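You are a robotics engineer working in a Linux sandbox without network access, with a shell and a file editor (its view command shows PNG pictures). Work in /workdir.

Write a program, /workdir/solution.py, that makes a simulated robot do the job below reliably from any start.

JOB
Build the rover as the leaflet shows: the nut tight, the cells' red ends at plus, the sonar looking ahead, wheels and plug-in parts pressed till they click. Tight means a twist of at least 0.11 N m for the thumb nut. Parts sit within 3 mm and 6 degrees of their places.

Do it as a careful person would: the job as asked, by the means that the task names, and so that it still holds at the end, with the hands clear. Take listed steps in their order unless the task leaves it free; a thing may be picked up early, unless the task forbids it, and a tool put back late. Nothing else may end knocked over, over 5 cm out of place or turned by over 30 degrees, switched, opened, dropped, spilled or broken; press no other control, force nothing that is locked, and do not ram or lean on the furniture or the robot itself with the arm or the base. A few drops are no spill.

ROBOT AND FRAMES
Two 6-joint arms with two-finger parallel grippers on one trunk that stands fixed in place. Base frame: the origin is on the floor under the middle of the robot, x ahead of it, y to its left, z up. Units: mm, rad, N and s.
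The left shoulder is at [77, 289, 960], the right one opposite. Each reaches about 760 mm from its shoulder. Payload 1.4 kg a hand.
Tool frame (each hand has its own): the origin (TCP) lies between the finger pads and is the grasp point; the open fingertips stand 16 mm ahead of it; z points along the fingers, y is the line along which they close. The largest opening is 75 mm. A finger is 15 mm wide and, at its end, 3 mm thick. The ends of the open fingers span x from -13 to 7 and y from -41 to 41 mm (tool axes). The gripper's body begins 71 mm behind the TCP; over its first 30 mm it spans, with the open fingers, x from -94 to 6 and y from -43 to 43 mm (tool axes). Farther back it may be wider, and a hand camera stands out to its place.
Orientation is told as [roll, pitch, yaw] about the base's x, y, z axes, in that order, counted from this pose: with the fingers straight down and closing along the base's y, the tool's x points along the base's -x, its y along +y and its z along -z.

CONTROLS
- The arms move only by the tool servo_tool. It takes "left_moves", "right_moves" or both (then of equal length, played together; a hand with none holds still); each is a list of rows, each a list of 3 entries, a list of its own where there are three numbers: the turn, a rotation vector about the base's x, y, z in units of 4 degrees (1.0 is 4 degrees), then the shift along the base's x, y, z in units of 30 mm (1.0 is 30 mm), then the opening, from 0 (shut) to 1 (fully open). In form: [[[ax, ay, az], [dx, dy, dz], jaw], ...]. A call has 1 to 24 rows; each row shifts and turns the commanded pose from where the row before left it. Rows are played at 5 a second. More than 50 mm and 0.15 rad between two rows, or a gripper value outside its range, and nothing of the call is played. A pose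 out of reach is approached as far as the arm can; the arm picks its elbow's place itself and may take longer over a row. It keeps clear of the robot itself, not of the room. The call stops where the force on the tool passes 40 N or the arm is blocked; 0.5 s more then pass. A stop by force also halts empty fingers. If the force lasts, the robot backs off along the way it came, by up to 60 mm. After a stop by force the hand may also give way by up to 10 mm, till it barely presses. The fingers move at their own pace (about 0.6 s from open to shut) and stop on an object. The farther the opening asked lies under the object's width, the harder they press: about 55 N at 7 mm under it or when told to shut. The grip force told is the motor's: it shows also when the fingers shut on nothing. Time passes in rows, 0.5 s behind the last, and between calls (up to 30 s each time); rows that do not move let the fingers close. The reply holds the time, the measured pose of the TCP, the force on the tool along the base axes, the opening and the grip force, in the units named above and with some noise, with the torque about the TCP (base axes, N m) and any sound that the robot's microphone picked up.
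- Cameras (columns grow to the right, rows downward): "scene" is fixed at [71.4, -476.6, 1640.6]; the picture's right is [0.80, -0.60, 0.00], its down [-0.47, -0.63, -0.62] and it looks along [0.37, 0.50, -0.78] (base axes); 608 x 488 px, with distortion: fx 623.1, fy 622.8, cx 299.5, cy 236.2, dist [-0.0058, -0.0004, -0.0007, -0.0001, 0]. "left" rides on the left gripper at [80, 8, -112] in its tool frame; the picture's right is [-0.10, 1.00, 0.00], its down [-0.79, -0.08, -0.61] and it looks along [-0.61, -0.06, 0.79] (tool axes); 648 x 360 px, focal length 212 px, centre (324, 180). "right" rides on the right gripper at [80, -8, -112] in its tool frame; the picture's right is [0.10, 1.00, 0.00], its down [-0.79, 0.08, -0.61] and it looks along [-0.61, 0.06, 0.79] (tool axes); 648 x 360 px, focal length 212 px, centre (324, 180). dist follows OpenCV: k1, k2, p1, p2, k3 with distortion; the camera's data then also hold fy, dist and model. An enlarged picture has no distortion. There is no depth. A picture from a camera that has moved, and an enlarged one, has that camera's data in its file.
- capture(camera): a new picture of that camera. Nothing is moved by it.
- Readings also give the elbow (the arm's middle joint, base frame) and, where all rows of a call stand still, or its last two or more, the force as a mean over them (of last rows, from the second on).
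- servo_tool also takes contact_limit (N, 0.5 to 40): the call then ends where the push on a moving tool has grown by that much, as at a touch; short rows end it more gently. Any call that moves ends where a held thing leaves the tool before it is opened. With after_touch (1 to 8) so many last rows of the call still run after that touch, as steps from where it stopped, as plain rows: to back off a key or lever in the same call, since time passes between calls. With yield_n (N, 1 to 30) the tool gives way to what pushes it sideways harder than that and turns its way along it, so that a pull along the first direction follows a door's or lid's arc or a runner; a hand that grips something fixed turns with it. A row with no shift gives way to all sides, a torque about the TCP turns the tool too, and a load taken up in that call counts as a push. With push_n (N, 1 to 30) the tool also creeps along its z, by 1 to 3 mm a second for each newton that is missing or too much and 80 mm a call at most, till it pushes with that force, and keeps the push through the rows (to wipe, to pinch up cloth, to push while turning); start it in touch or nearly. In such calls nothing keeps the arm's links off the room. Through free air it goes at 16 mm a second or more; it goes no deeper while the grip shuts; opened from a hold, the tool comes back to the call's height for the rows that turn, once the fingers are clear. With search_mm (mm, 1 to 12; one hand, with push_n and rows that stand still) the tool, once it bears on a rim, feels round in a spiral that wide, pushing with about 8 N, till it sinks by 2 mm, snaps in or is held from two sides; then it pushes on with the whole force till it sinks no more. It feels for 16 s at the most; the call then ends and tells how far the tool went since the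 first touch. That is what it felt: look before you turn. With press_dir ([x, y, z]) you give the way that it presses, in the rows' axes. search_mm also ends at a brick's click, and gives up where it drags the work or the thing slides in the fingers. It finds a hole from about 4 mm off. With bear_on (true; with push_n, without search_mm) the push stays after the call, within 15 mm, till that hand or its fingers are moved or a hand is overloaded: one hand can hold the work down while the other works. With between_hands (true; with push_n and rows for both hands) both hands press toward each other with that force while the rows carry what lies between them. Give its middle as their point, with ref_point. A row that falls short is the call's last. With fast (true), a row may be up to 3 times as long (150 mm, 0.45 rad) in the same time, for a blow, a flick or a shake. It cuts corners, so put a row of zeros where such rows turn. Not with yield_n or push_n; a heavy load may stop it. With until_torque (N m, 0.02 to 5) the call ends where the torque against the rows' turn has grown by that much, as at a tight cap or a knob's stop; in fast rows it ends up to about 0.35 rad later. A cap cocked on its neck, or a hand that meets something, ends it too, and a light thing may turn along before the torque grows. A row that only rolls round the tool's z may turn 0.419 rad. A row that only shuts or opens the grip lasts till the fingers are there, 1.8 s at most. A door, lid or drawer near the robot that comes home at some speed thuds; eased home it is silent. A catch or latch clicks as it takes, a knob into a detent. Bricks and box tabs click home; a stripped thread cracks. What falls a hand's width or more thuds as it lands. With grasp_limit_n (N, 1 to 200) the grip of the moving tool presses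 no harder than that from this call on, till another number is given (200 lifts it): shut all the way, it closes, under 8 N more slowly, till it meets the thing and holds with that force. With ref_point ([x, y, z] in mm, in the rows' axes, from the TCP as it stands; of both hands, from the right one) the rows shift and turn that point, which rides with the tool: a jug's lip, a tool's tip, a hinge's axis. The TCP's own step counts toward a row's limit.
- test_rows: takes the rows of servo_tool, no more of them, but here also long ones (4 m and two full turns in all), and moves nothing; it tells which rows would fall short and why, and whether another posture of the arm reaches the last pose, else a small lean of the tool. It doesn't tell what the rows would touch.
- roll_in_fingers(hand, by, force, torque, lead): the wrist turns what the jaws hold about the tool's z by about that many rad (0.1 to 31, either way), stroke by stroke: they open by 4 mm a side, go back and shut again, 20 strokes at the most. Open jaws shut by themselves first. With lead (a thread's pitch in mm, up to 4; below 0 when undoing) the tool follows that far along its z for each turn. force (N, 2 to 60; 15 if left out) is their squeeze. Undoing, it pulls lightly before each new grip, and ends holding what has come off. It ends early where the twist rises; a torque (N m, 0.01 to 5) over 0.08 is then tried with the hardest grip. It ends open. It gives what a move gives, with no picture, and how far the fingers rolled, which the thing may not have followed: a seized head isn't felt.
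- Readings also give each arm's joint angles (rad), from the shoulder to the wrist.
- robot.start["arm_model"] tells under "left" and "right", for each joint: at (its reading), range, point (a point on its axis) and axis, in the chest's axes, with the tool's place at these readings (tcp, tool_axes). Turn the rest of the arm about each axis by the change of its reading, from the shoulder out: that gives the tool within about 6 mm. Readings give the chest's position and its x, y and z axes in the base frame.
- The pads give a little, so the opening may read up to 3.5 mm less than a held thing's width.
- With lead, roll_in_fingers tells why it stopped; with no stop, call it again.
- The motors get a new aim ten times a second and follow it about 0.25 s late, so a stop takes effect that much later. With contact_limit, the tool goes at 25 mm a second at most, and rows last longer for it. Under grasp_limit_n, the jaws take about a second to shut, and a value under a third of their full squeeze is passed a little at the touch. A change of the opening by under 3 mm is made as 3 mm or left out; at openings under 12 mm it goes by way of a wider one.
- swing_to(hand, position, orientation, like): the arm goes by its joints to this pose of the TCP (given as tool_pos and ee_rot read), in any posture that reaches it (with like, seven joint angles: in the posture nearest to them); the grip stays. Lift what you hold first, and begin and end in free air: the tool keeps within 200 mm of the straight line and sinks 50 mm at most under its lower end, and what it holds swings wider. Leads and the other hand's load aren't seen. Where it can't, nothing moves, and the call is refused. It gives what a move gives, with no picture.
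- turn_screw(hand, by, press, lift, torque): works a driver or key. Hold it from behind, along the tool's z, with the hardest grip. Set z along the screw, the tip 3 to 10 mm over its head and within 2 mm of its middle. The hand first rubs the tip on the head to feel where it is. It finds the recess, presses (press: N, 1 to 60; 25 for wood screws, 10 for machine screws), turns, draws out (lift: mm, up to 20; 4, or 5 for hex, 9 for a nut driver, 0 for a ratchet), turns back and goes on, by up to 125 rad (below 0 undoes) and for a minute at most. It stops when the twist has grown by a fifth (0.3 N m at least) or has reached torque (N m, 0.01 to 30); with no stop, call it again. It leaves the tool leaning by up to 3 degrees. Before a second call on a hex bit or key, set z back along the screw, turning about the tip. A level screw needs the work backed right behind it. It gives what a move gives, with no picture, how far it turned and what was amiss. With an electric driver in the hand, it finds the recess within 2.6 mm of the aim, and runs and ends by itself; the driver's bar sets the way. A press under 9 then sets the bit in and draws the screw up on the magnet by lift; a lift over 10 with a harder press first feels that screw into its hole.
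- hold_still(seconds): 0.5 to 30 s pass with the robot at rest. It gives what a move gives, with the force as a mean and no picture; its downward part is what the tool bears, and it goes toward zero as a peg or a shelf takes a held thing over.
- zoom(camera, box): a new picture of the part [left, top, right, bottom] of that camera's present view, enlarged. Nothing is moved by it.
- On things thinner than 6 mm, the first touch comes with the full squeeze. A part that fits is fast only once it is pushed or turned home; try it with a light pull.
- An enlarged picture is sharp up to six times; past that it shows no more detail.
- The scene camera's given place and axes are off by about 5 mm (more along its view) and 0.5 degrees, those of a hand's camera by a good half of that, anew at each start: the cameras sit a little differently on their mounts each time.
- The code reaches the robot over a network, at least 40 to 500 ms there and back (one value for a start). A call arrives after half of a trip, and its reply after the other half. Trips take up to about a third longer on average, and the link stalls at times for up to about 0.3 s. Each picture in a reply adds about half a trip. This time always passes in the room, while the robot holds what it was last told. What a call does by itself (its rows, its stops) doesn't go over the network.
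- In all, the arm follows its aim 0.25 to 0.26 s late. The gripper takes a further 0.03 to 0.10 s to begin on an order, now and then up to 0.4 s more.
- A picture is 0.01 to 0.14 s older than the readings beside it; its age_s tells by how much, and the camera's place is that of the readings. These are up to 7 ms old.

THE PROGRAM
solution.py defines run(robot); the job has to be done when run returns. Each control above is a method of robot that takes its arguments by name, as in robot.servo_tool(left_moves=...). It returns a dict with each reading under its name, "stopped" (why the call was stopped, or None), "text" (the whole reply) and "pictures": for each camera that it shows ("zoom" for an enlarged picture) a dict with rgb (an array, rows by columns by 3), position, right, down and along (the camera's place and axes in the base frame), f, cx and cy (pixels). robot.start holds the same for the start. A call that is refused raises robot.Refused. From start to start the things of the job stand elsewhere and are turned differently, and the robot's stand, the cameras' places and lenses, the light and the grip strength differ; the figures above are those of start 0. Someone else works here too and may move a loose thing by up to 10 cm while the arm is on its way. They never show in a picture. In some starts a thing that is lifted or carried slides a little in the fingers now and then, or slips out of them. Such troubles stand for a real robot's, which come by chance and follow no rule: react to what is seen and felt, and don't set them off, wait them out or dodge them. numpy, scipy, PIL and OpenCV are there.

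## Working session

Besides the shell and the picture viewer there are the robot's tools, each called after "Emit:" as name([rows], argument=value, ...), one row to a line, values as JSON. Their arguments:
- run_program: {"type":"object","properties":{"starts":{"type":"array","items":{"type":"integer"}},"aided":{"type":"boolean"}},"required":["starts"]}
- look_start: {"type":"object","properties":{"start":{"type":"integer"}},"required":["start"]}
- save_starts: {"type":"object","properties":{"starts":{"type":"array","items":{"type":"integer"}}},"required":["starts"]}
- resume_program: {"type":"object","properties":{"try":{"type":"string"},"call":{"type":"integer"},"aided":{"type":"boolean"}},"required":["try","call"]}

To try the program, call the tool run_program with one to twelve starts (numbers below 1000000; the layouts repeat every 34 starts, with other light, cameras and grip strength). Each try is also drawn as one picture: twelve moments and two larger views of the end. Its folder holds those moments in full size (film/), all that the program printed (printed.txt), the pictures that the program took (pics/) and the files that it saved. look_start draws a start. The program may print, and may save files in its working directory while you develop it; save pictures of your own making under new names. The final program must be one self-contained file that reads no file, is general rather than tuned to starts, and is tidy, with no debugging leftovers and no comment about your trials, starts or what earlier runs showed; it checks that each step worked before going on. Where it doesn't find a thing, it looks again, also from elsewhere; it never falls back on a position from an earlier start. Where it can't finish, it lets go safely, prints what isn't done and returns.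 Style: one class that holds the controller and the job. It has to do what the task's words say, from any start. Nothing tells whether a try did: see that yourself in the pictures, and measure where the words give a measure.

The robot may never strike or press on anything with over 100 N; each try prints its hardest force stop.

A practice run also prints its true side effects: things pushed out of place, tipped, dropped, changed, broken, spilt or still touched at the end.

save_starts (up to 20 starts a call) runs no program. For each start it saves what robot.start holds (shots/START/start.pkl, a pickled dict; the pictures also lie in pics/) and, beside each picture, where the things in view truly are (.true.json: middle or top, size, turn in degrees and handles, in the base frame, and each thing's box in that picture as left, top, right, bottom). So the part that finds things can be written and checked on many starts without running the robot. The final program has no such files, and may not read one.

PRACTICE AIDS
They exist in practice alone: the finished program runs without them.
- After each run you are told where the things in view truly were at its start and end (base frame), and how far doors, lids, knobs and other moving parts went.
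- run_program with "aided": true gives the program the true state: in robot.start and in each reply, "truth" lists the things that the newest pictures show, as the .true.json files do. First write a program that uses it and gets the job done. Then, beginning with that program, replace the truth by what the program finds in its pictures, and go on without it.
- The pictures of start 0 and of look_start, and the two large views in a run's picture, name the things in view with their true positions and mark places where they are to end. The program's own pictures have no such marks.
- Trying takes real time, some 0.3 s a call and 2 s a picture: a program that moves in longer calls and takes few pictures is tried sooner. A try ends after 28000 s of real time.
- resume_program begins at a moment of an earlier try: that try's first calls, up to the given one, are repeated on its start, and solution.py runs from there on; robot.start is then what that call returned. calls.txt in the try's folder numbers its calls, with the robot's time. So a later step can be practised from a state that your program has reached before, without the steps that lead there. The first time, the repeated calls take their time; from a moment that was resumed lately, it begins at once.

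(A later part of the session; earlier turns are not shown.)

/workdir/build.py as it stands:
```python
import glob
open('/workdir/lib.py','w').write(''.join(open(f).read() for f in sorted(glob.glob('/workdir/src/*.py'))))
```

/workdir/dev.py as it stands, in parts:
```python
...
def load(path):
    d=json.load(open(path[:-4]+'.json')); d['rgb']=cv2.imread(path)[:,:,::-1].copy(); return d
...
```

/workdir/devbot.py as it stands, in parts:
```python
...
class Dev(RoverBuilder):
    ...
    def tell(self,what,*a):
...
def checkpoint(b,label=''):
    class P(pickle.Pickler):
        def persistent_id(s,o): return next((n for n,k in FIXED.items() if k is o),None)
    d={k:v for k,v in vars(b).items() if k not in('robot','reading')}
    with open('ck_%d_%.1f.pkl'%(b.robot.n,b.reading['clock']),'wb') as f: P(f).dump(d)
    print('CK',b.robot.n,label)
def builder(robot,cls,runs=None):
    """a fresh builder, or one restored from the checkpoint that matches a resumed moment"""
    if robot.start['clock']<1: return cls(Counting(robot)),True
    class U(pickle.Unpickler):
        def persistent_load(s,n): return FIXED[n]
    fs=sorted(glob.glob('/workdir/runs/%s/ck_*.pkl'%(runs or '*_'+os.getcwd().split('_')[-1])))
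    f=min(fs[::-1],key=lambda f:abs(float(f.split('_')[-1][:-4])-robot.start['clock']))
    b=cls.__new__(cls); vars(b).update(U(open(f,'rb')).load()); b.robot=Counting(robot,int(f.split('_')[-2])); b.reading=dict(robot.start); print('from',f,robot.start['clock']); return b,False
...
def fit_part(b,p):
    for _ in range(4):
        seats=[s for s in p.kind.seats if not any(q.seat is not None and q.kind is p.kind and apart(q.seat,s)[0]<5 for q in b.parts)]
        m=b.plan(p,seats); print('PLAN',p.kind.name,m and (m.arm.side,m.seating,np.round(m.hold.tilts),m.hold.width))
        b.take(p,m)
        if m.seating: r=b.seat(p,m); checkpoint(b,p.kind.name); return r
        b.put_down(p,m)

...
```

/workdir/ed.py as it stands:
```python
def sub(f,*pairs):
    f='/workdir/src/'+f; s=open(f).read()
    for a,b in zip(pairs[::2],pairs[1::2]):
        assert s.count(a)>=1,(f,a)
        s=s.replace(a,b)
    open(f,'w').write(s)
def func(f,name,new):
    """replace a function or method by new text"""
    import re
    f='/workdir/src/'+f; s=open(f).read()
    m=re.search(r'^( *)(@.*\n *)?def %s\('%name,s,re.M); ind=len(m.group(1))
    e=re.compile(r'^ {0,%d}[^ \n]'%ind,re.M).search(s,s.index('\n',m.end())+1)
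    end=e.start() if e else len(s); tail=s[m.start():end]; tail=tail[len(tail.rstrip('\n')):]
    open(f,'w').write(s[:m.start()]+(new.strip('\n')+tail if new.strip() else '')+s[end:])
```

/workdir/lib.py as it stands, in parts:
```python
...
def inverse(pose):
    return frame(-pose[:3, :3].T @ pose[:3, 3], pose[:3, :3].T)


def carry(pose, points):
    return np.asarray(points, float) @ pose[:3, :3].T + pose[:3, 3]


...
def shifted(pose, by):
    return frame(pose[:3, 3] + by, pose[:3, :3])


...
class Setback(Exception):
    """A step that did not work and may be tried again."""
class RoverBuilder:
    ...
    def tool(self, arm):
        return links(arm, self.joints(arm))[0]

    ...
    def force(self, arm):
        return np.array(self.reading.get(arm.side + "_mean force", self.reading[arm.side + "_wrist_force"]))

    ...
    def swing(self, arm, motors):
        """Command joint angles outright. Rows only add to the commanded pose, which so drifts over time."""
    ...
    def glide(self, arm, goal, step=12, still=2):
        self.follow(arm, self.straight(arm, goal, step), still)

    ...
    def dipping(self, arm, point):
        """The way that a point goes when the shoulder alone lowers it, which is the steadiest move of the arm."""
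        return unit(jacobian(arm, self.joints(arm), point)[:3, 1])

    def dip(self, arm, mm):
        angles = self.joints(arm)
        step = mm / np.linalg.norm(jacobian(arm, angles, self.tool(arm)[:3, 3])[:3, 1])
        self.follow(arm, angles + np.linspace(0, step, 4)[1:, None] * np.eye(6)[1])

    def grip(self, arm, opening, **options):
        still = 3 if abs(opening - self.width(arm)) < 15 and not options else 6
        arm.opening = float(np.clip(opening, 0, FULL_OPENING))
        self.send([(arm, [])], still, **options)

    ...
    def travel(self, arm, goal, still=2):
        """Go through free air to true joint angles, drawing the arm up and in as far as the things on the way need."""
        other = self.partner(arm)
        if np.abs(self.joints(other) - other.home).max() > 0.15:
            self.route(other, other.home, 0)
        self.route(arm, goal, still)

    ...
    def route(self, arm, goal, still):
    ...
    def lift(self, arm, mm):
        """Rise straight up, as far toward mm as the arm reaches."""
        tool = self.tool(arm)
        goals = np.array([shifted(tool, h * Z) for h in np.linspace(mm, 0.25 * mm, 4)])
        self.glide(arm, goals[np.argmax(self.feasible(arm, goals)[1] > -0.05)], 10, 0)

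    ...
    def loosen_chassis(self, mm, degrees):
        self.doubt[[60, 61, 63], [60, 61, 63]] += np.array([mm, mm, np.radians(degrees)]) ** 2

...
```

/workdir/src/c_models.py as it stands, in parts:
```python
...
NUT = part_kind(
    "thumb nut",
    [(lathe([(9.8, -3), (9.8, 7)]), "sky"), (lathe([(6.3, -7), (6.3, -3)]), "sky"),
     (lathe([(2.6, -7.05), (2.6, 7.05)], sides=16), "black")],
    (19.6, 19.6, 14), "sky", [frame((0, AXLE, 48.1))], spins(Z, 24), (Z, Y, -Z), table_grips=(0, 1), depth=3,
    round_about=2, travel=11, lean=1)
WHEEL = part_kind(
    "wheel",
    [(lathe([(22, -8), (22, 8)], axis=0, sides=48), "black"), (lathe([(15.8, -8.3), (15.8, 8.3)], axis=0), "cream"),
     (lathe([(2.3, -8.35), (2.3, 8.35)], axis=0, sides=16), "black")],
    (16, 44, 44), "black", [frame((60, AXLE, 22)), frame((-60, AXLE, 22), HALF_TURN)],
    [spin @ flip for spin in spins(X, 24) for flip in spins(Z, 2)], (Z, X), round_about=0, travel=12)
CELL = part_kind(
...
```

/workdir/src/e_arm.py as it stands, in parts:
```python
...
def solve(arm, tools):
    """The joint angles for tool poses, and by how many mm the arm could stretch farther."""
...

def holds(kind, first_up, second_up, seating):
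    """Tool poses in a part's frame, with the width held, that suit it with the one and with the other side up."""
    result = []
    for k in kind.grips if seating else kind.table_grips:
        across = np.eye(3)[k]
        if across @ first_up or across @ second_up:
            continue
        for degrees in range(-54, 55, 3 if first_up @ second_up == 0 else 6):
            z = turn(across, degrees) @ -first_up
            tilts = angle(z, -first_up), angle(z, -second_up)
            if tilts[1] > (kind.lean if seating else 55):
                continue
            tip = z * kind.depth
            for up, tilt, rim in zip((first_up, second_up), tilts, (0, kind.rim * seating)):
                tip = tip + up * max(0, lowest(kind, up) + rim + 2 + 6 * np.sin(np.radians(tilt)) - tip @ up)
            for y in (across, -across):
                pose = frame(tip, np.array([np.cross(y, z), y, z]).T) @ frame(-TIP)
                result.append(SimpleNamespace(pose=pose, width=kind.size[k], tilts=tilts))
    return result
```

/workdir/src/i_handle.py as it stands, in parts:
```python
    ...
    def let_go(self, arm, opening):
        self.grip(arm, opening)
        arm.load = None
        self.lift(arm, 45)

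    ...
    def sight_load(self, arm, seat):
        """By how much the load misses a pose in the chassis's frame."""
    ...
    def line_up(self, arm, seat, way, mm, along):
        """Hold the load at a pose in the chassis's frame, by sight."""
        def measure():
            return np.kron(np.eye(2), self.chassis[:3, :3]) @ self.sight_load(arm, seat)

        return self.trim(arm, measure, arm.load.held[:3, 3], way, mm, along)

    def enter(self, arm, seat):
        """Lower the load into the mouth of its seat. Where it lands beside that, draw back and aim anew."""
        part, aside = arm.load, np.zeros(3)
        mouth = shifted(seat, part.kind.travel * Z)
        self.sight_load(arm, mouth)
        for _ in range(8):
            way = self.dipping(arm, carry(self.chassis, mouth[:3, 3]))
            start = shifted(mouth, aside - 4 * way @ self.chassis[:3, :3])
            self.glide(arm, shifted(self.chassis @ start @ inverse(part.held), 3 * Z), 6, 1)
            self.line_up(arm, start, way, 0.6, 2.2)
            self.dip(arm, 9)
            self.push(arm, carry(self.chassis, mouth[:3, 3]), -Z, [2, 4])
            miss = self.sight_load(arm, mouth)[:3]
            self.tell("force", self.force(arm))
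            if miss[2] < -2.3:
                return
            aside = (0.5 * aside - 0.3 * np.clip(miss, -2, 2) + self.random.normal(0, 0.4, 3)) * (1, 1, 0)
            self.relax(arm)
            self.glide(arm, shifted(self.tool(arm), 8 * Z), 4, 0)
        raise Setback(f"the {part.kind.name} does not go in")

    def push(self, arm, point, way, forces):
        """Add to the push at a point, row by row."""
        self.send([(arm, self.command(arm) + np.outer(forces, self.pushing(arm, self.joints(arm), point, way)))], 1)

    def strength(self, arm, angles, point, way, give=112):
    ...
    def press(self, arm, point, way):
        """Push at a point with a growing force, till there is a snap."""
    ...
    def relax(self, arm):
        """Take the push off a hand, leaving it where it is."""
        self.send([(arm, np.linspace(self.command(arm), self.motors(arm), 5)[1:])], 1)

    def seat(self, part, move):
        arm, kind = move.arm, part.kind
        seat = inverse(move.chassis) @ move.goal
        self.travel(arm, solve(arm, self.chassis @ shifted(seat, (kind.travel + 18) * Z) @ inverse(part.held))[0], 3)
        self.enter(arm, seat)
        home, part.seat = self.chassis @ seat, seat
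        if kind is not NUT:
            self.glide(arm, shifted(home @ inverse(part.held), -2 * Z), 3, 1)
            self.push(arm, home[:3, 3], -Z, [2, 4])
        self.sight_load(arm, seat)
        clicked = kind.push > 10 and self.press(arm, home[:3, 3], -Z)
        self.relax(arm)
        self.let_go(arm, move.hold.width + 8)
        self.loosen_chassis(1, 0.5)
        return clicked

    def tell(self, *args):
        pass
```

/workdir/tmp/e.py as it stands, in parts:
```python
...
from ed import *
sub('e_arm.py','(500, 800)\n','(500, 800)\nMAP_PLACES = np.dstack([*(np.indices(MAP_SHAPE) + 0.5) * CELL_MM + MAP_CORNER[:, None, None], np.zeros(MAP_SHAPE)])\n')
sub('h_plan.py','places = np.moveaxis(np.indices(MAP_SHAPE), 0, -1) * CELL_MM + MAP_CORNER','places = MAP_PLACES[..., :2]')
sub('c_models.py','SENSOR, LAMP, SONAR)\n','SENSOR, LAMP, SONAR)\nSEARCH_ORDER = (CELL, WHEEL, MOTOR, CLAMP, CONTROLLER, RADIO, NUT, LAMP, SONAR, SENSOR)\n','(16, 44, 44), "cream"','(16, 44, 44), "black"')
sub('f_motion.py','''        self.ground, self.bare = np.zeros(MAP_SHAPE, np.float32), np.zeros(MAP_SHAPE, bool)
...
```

```bash
cd /workdir
python3 - <<'E'
from ed import *
func('i_handle.py','enter','''
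    def enter(self, arm, seat):
        """Bring the load into the mouth of its seat. Where it lands beside that, draw back and aim anew."""
        part, aside, inward = arm.load, np.zeros(3), way_in(arm.load.kind, seat)
        mouth = shifted(seat, -part.kind.travel * inward)
        self.sight_load(arm, mouth)
        for _ in range(8):
            way = self.dipping(arm, carry(self.chassis, mouth[:3, 3])) if inward[2] else self.chassis[:3, :3] @ inward
            start = shifted(mouth, aside - 4 * way @ self.chassis[:3, :3])
            self.glide(arm, shifted(self.chassis @ start @ inverse(part.held), 3 * Z), 6, 1)
            self.line_up(arm, start, way, 0.6, 2.2)
            if inward[2]:
                self.dip(arm, 9)
                self.push(arm, carry(self.chassis, mouth[:3, 3]), -Z, [2, 4])
            else:
                self.glide(arm, shifted(self.tool(arm), 9 * way), 2)
            miss = self.sight_load(arm, mouth)[:3]
            self.tell("force", self.force(arm), self.chassis[:2, 3])
            if miss @ inward > 2.3:
                return
            aside = (0.5 * aside - 0.3 * np.clip(miss, -2, 2) + self.random.normal(0, 0.4, 3)) * (inward == 0)
            self.relax(arm)
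            self.glide(arm, shifted(self.tool(arm), -8 * self.chassis[:3, :3] @ inward), 4, 0)
        raise Setback(f"the {part.kind.name} does not go in")
''')
func('i_handle.py','seat','''
    def seat(self, part, move):
        arm, kind = move.arm, part.kind
        seat = inverse(move.chassis) @ move.goal
        inward = way_in(kind, seat)
        above = shifted(seat, 14 * Z - (kind.travel + 5) * inward)
        self.travel(arm, solve(arm, self.chassis @ above @ inverse(part.held))[0], 3)
        self.enter(arm, seat)
        home, part.seat = self.chassis @ seat, seat
        if kind is WHEEL:
            for _ in range(3):
                self.glide(arm, shifted(self.tool(arm), 3 * self.chassis[:3, :3] @ inward), 2)
                self.sight_load(arm, seat)
                self.tell("force", self.force(arm), self.chassis[:2, 3])
        elif kind is not NUT:
            self.glide(arm, shifted(home @ inverse(part.held), -2 * Z), 3, 1)
            self.push(arm, home[:3, 3], -Z, [2, 4])
        self.sight_load(arm, seat)
        clicked = kind.push > 10 and self.press(arm, home[:3, 3], -Z)
        self.relax(arm)
        self.let_go(arm, move.hold.width + 8)
        self.loosen_chassis(1, 0.5)
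        return clicked
''')
sub('e_arm.py','''def holds(''','''def way_in(kind, seat):
    """The way, in the chassis's axes, that a part goes into its seat."""
    return -np.sign(seat[0, 3]) * X if kind is WHEEL else -Z


def holds(''')
sub('c_models.py','round_about=0, travel=12)','round_about=0, travel=12, push=0)')
E
python3 build.py; cat > solution.py <<'E'
import sys; sys.path.insert(0,'/workdir')
from devbot import *
@guarded
def run(robot):
    b,fresh=builder(robot,Dev); b.heard=''
    L,R=b.arms
    b.grip(R,38,grasp_limit_n=200); b.lift(R,40); b.relax(L); b.lift(L,40); b.route(L,L.home,0)
    checkpoint(b,'free')
    for p in [p for p in b.parts if p.kind is WHEEL and p.seat is None]: print(fit_part(b,p))
E
```

```text
(no output)
```

Emit:
resume_program(try="037_start26", call=383)

```text
start 26: the program ran to its end; ended at 900 s after 101 calls; force stops 0; side effects: none; picture: runs/039_start26/film.png
truly, at the start (base frame, mm): rover chassis middle [458.0, -83.0, 766.0], turned 109.0 degrees; gear motor middle [311.0, 108.0, 750.0], turned -126.0 degrees; gear motor middle [323.0, -219.0, 750.0], turned -95.0 degrees; motor clamp middle [474.0, 382.0, 746.0], turned -2.0 degrees; rover wheel middle [472.0, 180.0, 768.0], turned -168.0 degrees; round cell middle [440.0, 132.0, 755.0], turned -78.0 degrees; line sensor middle [276.0, -63.0, 747.0], turned 108.0 degrees; rover wheel middle [489.0, 102.0, 768.0], turned -168.0 degrees; round cell middle [401.0, 123.0, 755.0], turned -78.0 degrees; line sensor middle [407.0, -288.0, 747.0], turned 57.0 degrees; thumb nut middle [569.0, 45.0, 747.0], turned -1.0 degrees; rover controller middle [288.0, -288.0, 748.0], turned -89.0 degrees; radio module middle [314.0, -347.0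, 748.0], turned 126.0 degrees; sonar module middle [547.0, -428.0, 750.0], turned 53.0 degrees; tail lamp middle [284.0, -127.0, 748.0], turned -123.0 degrees; small propeller middle [305.0, 545.0, 746.0], turned -86.0 degrees
truly, at the end (base frame, mm): rover chassis middle [452.0, -74.0, 766.0], turned 102.0 degrees; gear motor middle [392.0, -123.0, 762.0], turned 104.0 degrees; gear motor middle [377.0, -53.0, 762.0], turned 101.0 degrees; motor clamp middle [385.0, -87.0, 774.0], turned -78.0 degrees; rover wheel middle [397.0, -150.0, 762.0], turned 12.0 degrees; round cell middle [440.0, 132.0, 755.0], turned -78.0 degrees; rover wheel middle [368.0, -18.0, 761.0], turned -165.0 degrees; round cell middle [401.0, 124.0, 755.0], turned -77.0 degrees; line sensor middle [407.0, -288.0, 747.0], turned 57.0 degrees; thumb nut middle [384.0, -88.0, 788.0], turned -58.0 degrees; rover controller middle [288.0, -288.0, 748.0], turned -89.0 degrees; radio module middle [314.0, -347.0, 748.0], turned 126.0 degrees; sonar module middle [547.0, -428.0, 750.0], turned 53.0 degrees; tail lamp middle [284.0, -127.0, 748.0], turned -123.0 degrees; wheel rest middle [446.0, 134.0, 747.0], turned -77.0 degrees; leaflet middle [702.0, -55.0, 873.0], turned -90.0 degrees
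d wheel 0.92 460 [-0.4 -0.2 -0.2  0.  -0.1  0.2]
 821.5 miss [ 0.   0.8 -2.2 -0.1 -0.  -0.2]
 824.0 load wheel 0.93 461 [-0.4 -0.2 -0.1  0.  -0.1  0.2]
 824.0 miss [ 0.6  0.6 -1.9 -0.2 -0.1 -0.1]
 826.6 load wheel 0.93 462 [-0.4 -0.2 -0.   0.   0.   0.3]
 826.6 miss [-0.   0.4  0.5 -0.3 -0.1 -0.1]
 829.5 load wheel 0.92 464 [-0.5 -0.2  0.   0.   0.1  0.2]
 829.5 miss [-2.6  0.9 -0.  -0.3 -0.1 -0.1]
 829.5 force [-1.81  2.96  0.09] [451.94 -73.96]
 831.9 load wheel 0.91 463 [-0.4 -0.2 -0.1  0.   0.   0.3]
 831.9 miss [ 9.4  1.1  0.  -0.3 -0.3 -0.1]
 831.9 force [-1.96  2.75  0.36] [451.76 -74.51]
 834.2 load wheel 0.92 463 [-0.4 -0.2 -0.1 -0.   0.   0.3]
 834.2 miss [ 9.4  1.5  0.1 -0.2 -0.6 -0.2]
 834.2 force [-1.99  2.45  0.32] [451.53 -74.26]
 836.6 load wheel 0.93 464 [-0.4 -0.2 -0.1  0.   0.   0.3]
 836.6 miss [ 9.5  2.5  0.2 -0.1 -1.  -0.4]
 836.6 force [-1.74  2.95  0.44] [452.09 -74.17]
 836.6 load wheel 0.92 463 [-0.4 -0.2 -0.1  0.   0.1  0.3]
 836.6 miss [ 9.6  2.4  0.2 -0.  -1.  -0.4]
CK 446 wheel
False
PLAN wheel ('left', True, array([24., 24.]), np.float64(44.0))
 863.8 grip 44.0 42.5 [ 0.2  0.   1.4  0.  -0.7 -0. ]
 870.6 load wheel 0.92 452 [-2.2 -0.3  0.7  0.   0.   0.1]
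 870.6 miss [-10.   13.   12.8   0.7   0.2  -1.4]
 872.9 load wheel 0.90 376 [-2.  -0.2  0.6  0.1  0.3  0.2]
 872.9 miss [ 2.3 -0.3  1.2  0.3 -0.7 -0.1]
 875.5 load wheel 0.93 367 [-2.  -0.2  0.6  0.1  0.3  0.2]
 875.5 miss [ 2.3 -0.6  0.7  0.2 -0.7 -0.1]
 878.0 load wheel 0.94 348 [-1.8 -0.3  0.4  0.1  0.4  0.2]
 878.0 miss [ 2.5 -0.7  0.7  0.3 -0.7 -0.2]
 880.5 load wheel 0.93 361 [-1.9 -0.2  0.5  0.1  0.5  0.2]
 880.5 miss [ 2.5 -0.8  0.7  0.2 -0.8 -0.1]
 883.0 load wheel 0.92 362 [-1.9 -0.2  0.5  0.1  0.4  0.2]
 883.0 miss [ 2.5 -0.4  0.7  0.6 -0.7 -0.2]
 885.9 load wheel 0.92 290 [-1.9 -0.2  0.5  0.1  0.4  0.2]
 885.9 miss [ 6.3  0.5 -1.6  0.6 -0.7 -0.2]
 885.9 force [ 3.12 -4.11 -0.86] [452.46 -72.61]
 888.2 load wheel 0.95 285 [-1.8 -0.3  0.4  0.1  0.6  0.2]
 888.2 miss [-5.4  0.4 -1.6  0.5 -0.8 -0.1]
 888.2 force [ 2.5  -4.17  0.07] [451.89 -72.79]
 890.5 load wheel 0.93 287 [-1.7 -0.2  0.3  0.1  0.6  0.2]
 890.5 miss [-5.1  0.4 -1.5  0.3 -0.3 -0.2]
 890.5 force [ 2.77 -4.31 -0.13] [451.95 -73.49]
 892.9 load wheel 0.91 292 [-1.9 -0.3  0.5  0.1  0.5  0.3]
 892.9 miss [-5.1  0.4 -1.5  0.1  0.2 -0.3]
 892.9 force [ 2.68 -4.23  0.21] [452.38 -72.91]
 892.9 load wheel 0.93 287 [-1.8 -0.3  0.4  0.1  0.6  0.3]
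 892.9 miss [-5.   0.4 -1.5  0.2  0.1 -0.3]
CK 484 wheel
False
```

```bash
cd /workdir && ls -la src && wc -l src/*.py && ls runs | tail -8
```

```text
total 112
drwxr-xr-x 2 agent agent  4096 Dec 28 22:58 .
drwxr-xr-x 9 agent agent  4096 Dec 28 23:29 ..
-rw-r--r-- 1 agent agent  1629 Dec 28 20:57 a_geom.py
-rw-r--r-- 1 agent agent  4056 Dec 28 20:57 b_shapes.py
-rw-r--r-- 1 agent agent  7976 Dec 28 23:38 c_models.py
-rw-r--r-- 1 agent agent  9198 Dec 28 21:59 d_vision.py
-rw-r--r-- 1 agent agent  2581 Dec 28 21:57 d_wtints.py
-rw-r--r-- 1 agent agent  9841 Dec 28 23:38 e_arm.py
-rw-r--r-- 1 agent agent 15734 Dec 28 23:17 f_motion.py
-rw-r--r-- 1 agent agent  8341 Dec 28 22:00 g_see.py
-rw-r--r-- 1 agent agent  7494 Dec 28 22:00 g_survey.py
-rw-r--r-- 1 agent agent  6125 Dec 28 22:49 h_plan.py
-rw-r--r-- 1 agent agent  8127 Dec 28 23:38 i_handle.py
-rw-r--r-- 1 agent agent  4403 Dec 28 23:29 j_steps.py
   64 src/a_geom.py
   78 src/b_shapes.py
  139 src/c_models.py
  168 src/d_vision.py
   52 src/d_wtints.py
  197 src/e_arm.py
  303 src/f_motion.py
  153 src/g_see.py
  127 src/g_survey.py
   99 src/h_plan.py
  165 src/i_handle.py
   72 src/j_steps.py
 1617 total
032_start26
033_start26
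034_start26
035_start26
036_start26
037_start26
038_start26
039_start26
```

```bash
cd /workdir && cat src/a_geom.py src/c_models.py
```

```text
import functools
import itertools
from types import SimpleNamespace

import cv2
import numpy as np
from scipy.spatial import ConvexHull
from scipy.spatial.transform import Rotation

# ---------------------------------------------------------------- rigid motions

X, Y, Z = np.eye(3)


def unit(v):
    return v / (np.linalg.norm(v, axis=-1, keepdims=True) + 1e-12)


def turn(axis, degrees):
    return Rotation.from_rotvec(np.multiply(axis, np.radians(degrees))).as_matrix()


def frame(place=(0, 0, 0), axes=np.eye(3)):
    pose = np.eye(4)
    pose[:3, :3], pose[:3, 3] = axes, place
    return pose


def inverse(pose):
    return frame(-pose[:3, :3].T @ pose[:3, 3], pose[:3, :3].T)


def carry(pose, points):
    return np.asarray(points, float) @ pose[:3, :3].T + pose[:3, 3]


def nudged(pose, step):
    """The pose shifted by step[:3] and turned about its own origin by step[3:]."""
    return frame(pose[:3, 3] + step[:3], Rotation.from_rotvec(step[3:]).as_matrix() @ pose[:3, :3])


def gap(start, goal):
    """The step that nudges start into goal."""
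    return np.r_[goal[:3, 3] - start[:3, 3], Rotation.from_matrix(goal[:3, :3] @ start[:3, :3].T).as_rotvec()]


def shifted(pose, by):
    return frame(pose[:3, 3] + by, pose[:3, :3])


def square(axes):
    u, _, vt = np.linalg.svd(axes)
    return u @ vt


def angle(a, b):
    return np.degrees(np.arccos(np.clip(unit(np.asarray(a, float)) @ unit(np.asarray(b, float)), -1, 1)))


def apart(a, b):
    """Distance in mm and angle in degrees between two poses."""
    step = gap(a, b)
    return np.linalg.norm(step[:3]), np.degrees(np.linalg.norm(step[3:]))


# ---------------------------------------------------------------- the kit

DECK, AXLE, PEG, FRONT, MIDDLE, CELL_ROWS = 12.0, 69.5, 109.5, -106.5, -65.5, (19.5, -22.5)


def chassis_solids():
    """The chassis: x toward the plus marks, y toward the tail, z up from the table."""
    solids = [(plate(100, 245, 8.3, DECK - 4, DECK), "deck"),
              (lathe([(2.5, DECK), (2.5, 49.5), (1, 52)], (0, AXLE, 0), sides=12), "unsure"),
              (lathe([(3, DECK), (3, 20.5), (1.5, 23)], (0, PEG, 0), sides=12), "unsure")]
    rims = socket((-20, MIDDLE), 44.6, 28.6, 5) + socket((31, MIDDLE), 18.6, 24.6, 5) + socket((0, FRONT), 36.6, 12.6, 6)
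    for s in (-1, 1):
        rims += socket((27 * s, AXLE), 38.6, 20.6, 5.5) + socket((37 * s, FRONT), 14.6, 14.6, 7.5)
        for y in CELL_ROWS:
            rims += [wall((24 * s, y), 1, inner, 7.8, 10.4) for inner in (-9.3, 9.3)]
            solids.append((wall((0, y), 0, 33.2 * s, 14, 14), "unsure"))
            solids.append((block((10.6, 14, 0.1), (42.9 * s, y, DECK)), "red" if s > 0 else "black"))
    return solids + [(rim, "rim") for rim in rims]


def wall(centre, axis, inner, length, height):
    """A wall on the deck whose face, with a lead-in at its top, lies at inner along the axis from the centre."""
    section = [(0, 0), (3, 0), (3, height), (1.5, height), (0, height - 2)]
    points = np.array([(inner + np.sign(inner) * d, s * length / 2, z) for d, z in section for s in (-1, 1)])
    return points[:, [axis, 1 - axis, 2]] + (*centre, DECK)


def socket(centre, width, length, height):
    return [wall(centre, axis, s * inner / 2, other + 6, height)
            for axis, inner, other in ((0, width, length), (1, length, width)) for s in (-1, 1)]


def spins(axis, count):
    return [turn(axis, 360 * k / count) for k in range(count)]


def part_kind(name, solids, size, paint, seats, alike, rests, rim=0.0, grips=(1,), table_grips=(0, 1, 2), depth=6.0,
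              round_about=None, travel=None, push=32, likeness=0.5, lean=25):
    """A kind of part, with z up when it is mounted and its origin in the middle of the box that the fingers take.

    alike are the turns that leave it the same, rests the axes that can be up when it lies on the table, and rim is
    how far its seat reaches up its sides. It is held along one of grips for mounting, else along one of table_grips,
    with the fingertips up to depth past its middle.
    """
    return SimpleNamespace(name=name, shape=shape(solids, 0.6), size=np.array(size, float), paint=paint, seats=seats,
                           alike=alike, rests=rests, rim=rim, grips=grips, table_grips=table_grips, depth=depth,
                           round_about=round_about, travel=travel or rim, push=push, likeness=likeness, lean=lean)


CHASSIS = shape(chassis_solids())
HALF_TURN = turn(Z, 180)

MOTOR = part_kind(
    "gear motor",
    [(block((24, 20, 20), (-7, 0, 0), 2), "steel"), (block((14, 20, 20), (12, 0, 0), 1), "gold"),
     (lathe([(3.8, 19), (3.8, 24.7)], axis=0, sides=16), "steel"),
     (lathe([(1.9, 24.7), (1.9, 35.5), (1, 37)], axis=0, sides=16), "steel")],
    (38, 20, 20), "gold", [frame((27, AXLE, 22)), frame((-27, AXLE, 22), HALF_TURN)], spins(X, 4), (Z, X),
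    rim=5.5, table_grips=(1, 2), push=4, likeness=0.36)
CLAMP = part_kind(
    "motor clamp",
    [(plate(58, 27, 2.2, -2.65, 6.45), "red"), (lathe([(2.9, -2.7), (2.9, 6.5)], sides=16), "black")]
    + [(block((13.7, 3, 3.8), (x, y, -4.55)), "red") for x in (-20, 20) for y in (-12, 12)],
    (58, 27, 12.9), "red", [frame((0, AXLE, 34.65))], spins(Z, 2), (Z, Y, -Z, X), depth=3, travel=20, push=4)
NUT = part_kind(
    "thumb nut",
    [(lathe([(9.8, -3), (9.8, 7)]), "sky"), (lathe([(6.3, -7), (6.3, -3)]), "sky"),
     (lathe([(2.6, -7.05), (2.6, 7.05)], sides=16), "black")],
    (19.6, 19.6, 14), "sky", [frame((0, AXLE, 48.1))], spins(Z, 24), (Z, Y, -Z), table_grips=(0, 1), depth=3,
    round_about=2, travel=11, lean=1)
WHEEL = part_kind(
    "wheel",
    [(lathe([(22, -8), (22, 8)], axis=0, sides=48), "black"), (lathe([(15.8, -8.3), (15.8, 8.3)], axis=0), "cream"),
     (lathe([(2.3, -8.35), (2.3, 8.35)], axis=0, sides=16), "black")],
    (16, 44, 44), "black", [frame((60, AXLE, 22)), frame((-60, AXLE, 22), HALF_TURN)],
    [spin @ flip for spin in spins(X, 24) for flip in spins(Z, 2)], (Z, X), round_about=0, travel=12, push=0)
CELL = part_kind(
    "cell",
    [(lathe([(8.9, -32.5), (8.9, 19.6)], axis=0), "green"), (lathe([(8.9, 19.6), (8.9, 31.5)], axis=0), "red"),
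     (lathe([(4, 31.5), (4, 32.5)], axis=0, sides=16), "steel")],
    (65, 18, 18), "green", [frame((0, y, 21)) for y in CELL_ROWS], spins(X, 24), (Z, X, -X), depth=5,
    round_about=0, travel=14)
CONTROLLER = part_kind(
    "controller", [(block((44, 28, 16), bevel=1.8), "blue")],
    (44, 28, 16), "blue", [frame((-20, MIDDLE, 20))], spins(Z, 2), (Z, Y, X, -Z), rim=5, grips=(0, 1))
RADIO = part_kind(
    "radio", [(block((18, 24, 16), bevel=1.8), "purple")],
    (18, 24, 16), "purple", [frame((31, MIDDLE, 20))], spins(Z, 2), (Z, Y, X, -Z), rim=5, grips=(0, 1))
SENSOR = part_kind(
    "line sensor", [(block((14, 14, 26), bevel=1.8), "black")],
    (14, 14, 26), "black", [frame((x, FRONT, 25)) for x in (37, -37)], spins(Z, 4), (Y, Z, -Z), rim=7.5,
    depth=3)
LAMP = part_kind(
    "tail lamp",
    [(lathe([(7.8, -17.5), (7.8, -5.6)]), "black"),
     (lathe([(7.8, -5.6), (7.8, 10.3), (6.25, 14.15), (5.4, 15.6), (1, 17.5)]), "orange")],
    (15.6, 15.6, 35), "orange", [frame((0, PEG, 29.5))], spins(Z, 24), (Y, Z), depth=3, round_about=2, travel=11)
SONAR = part_kind(
    "sonar",
    [(block((36, 12, 28), bevel=1.8), "cream")]
    + [(lathe([(6.5, -14), (6.5, -6)], (x, 0, 3), axis=1, sides=24), "steel") for x in (-8.7, 8.7)],
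    (36, 12, 28), "cream", [frame((0, FRONT, 26))], spins(Z, 1), (Y, Z, -Y, -Z, X, -X), rim=6, grips=(0,),
    table_grips=(0, 2), depth=3)
LEAFLET_ORDER = (MOTOR, CLAMP, NUT, WHEEL, CELL, CONTROLLER, RADIO, SENSOR, LAMP, SONAR)
SEARCH_ORDER = (CELL, WHEEL, MOTOR, CLAMP, CONTROLLER, RADIO, NUT, LAMP, SONAR, SENSOR)

# ---------------------------------------------------------------- the hand

TIP = np.array([-0.5, 0, 15.6])
HAND_SPHERES = np.array([(-5, 0, 2, 20), (-20, 0, -32, 34), (-44, 0, -125, 36), (88, 0, -122, 24), (45, 0, -125, 20)]
                        + [(x, y, -80, 34) for x in (-17, -72) for y in (-25, 25)])


@functools.lru_cache(maxsize=32)
def finger_shape(opening):
    """The fingers as the hand's camera sees them, in the tool's frame."""
    solids = []
    for s in (-1, 1):
        cuts = [[(x, s * (opening / 2 + y), z) for x in (5.5, back) for y in (inner, outer)]
                for z, back, inner, outer in ((15.6, -6.6, 0.17, 2.9), (-11, -26.5, 0.17, 7.6), (-44, -75, 7.2, 21.3),
                                              (-52, -60, 7.2, 27))]
        solids += [(np.array(cuts[k] + cuts[k + 1]), paint) for k, paint in enumerate(("finger", "finger", "unsure"))]
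    return shape(solids + [(block((104, opening + 60, 40), (-42, 0, -72)), "unsure")])


@functools.lru_cache(maxsize=64)
def hand_points(opening):
    """Points on the fingers' ends, and on the rest of the hand with its camera."""
    def section(z, count):
        back, outer = (np.interp(-z, (-15.6, 11, 44, 60), values) for values in ((-6.6, -26.5, -50, -94), (2.9, 7.6, 21, 26)))
        return [(x, s * (opening / 2 + y), z) for x in np.linspace(back, 5.5, count) for y in (0, outer) for s in (-1, 1)]
    ends = [point for z in (15.6, 11, 6, 0, -7) for point in section(z, 4)]
    rest = [point for z, count in ((-18, 3), (-31, 4), (-44, 4), (-52, 5)) for point in section(z, count)]
    half = max(45, opening / 2 + 26)
    rest += [(x, y, z) for x in np.linspace(-95, 7, 7) for y in np.linspace(-half, half, 7) for z in (-61, -100)]
    rest += [(x, y, z) for x in (76, 100) for y in (-20, 0, 20) for z in (-108, -135)]
    rest += [(x, 0, -125) for x in (15, 35, 55)]
    return np.array(ends), np.array(rest)
```

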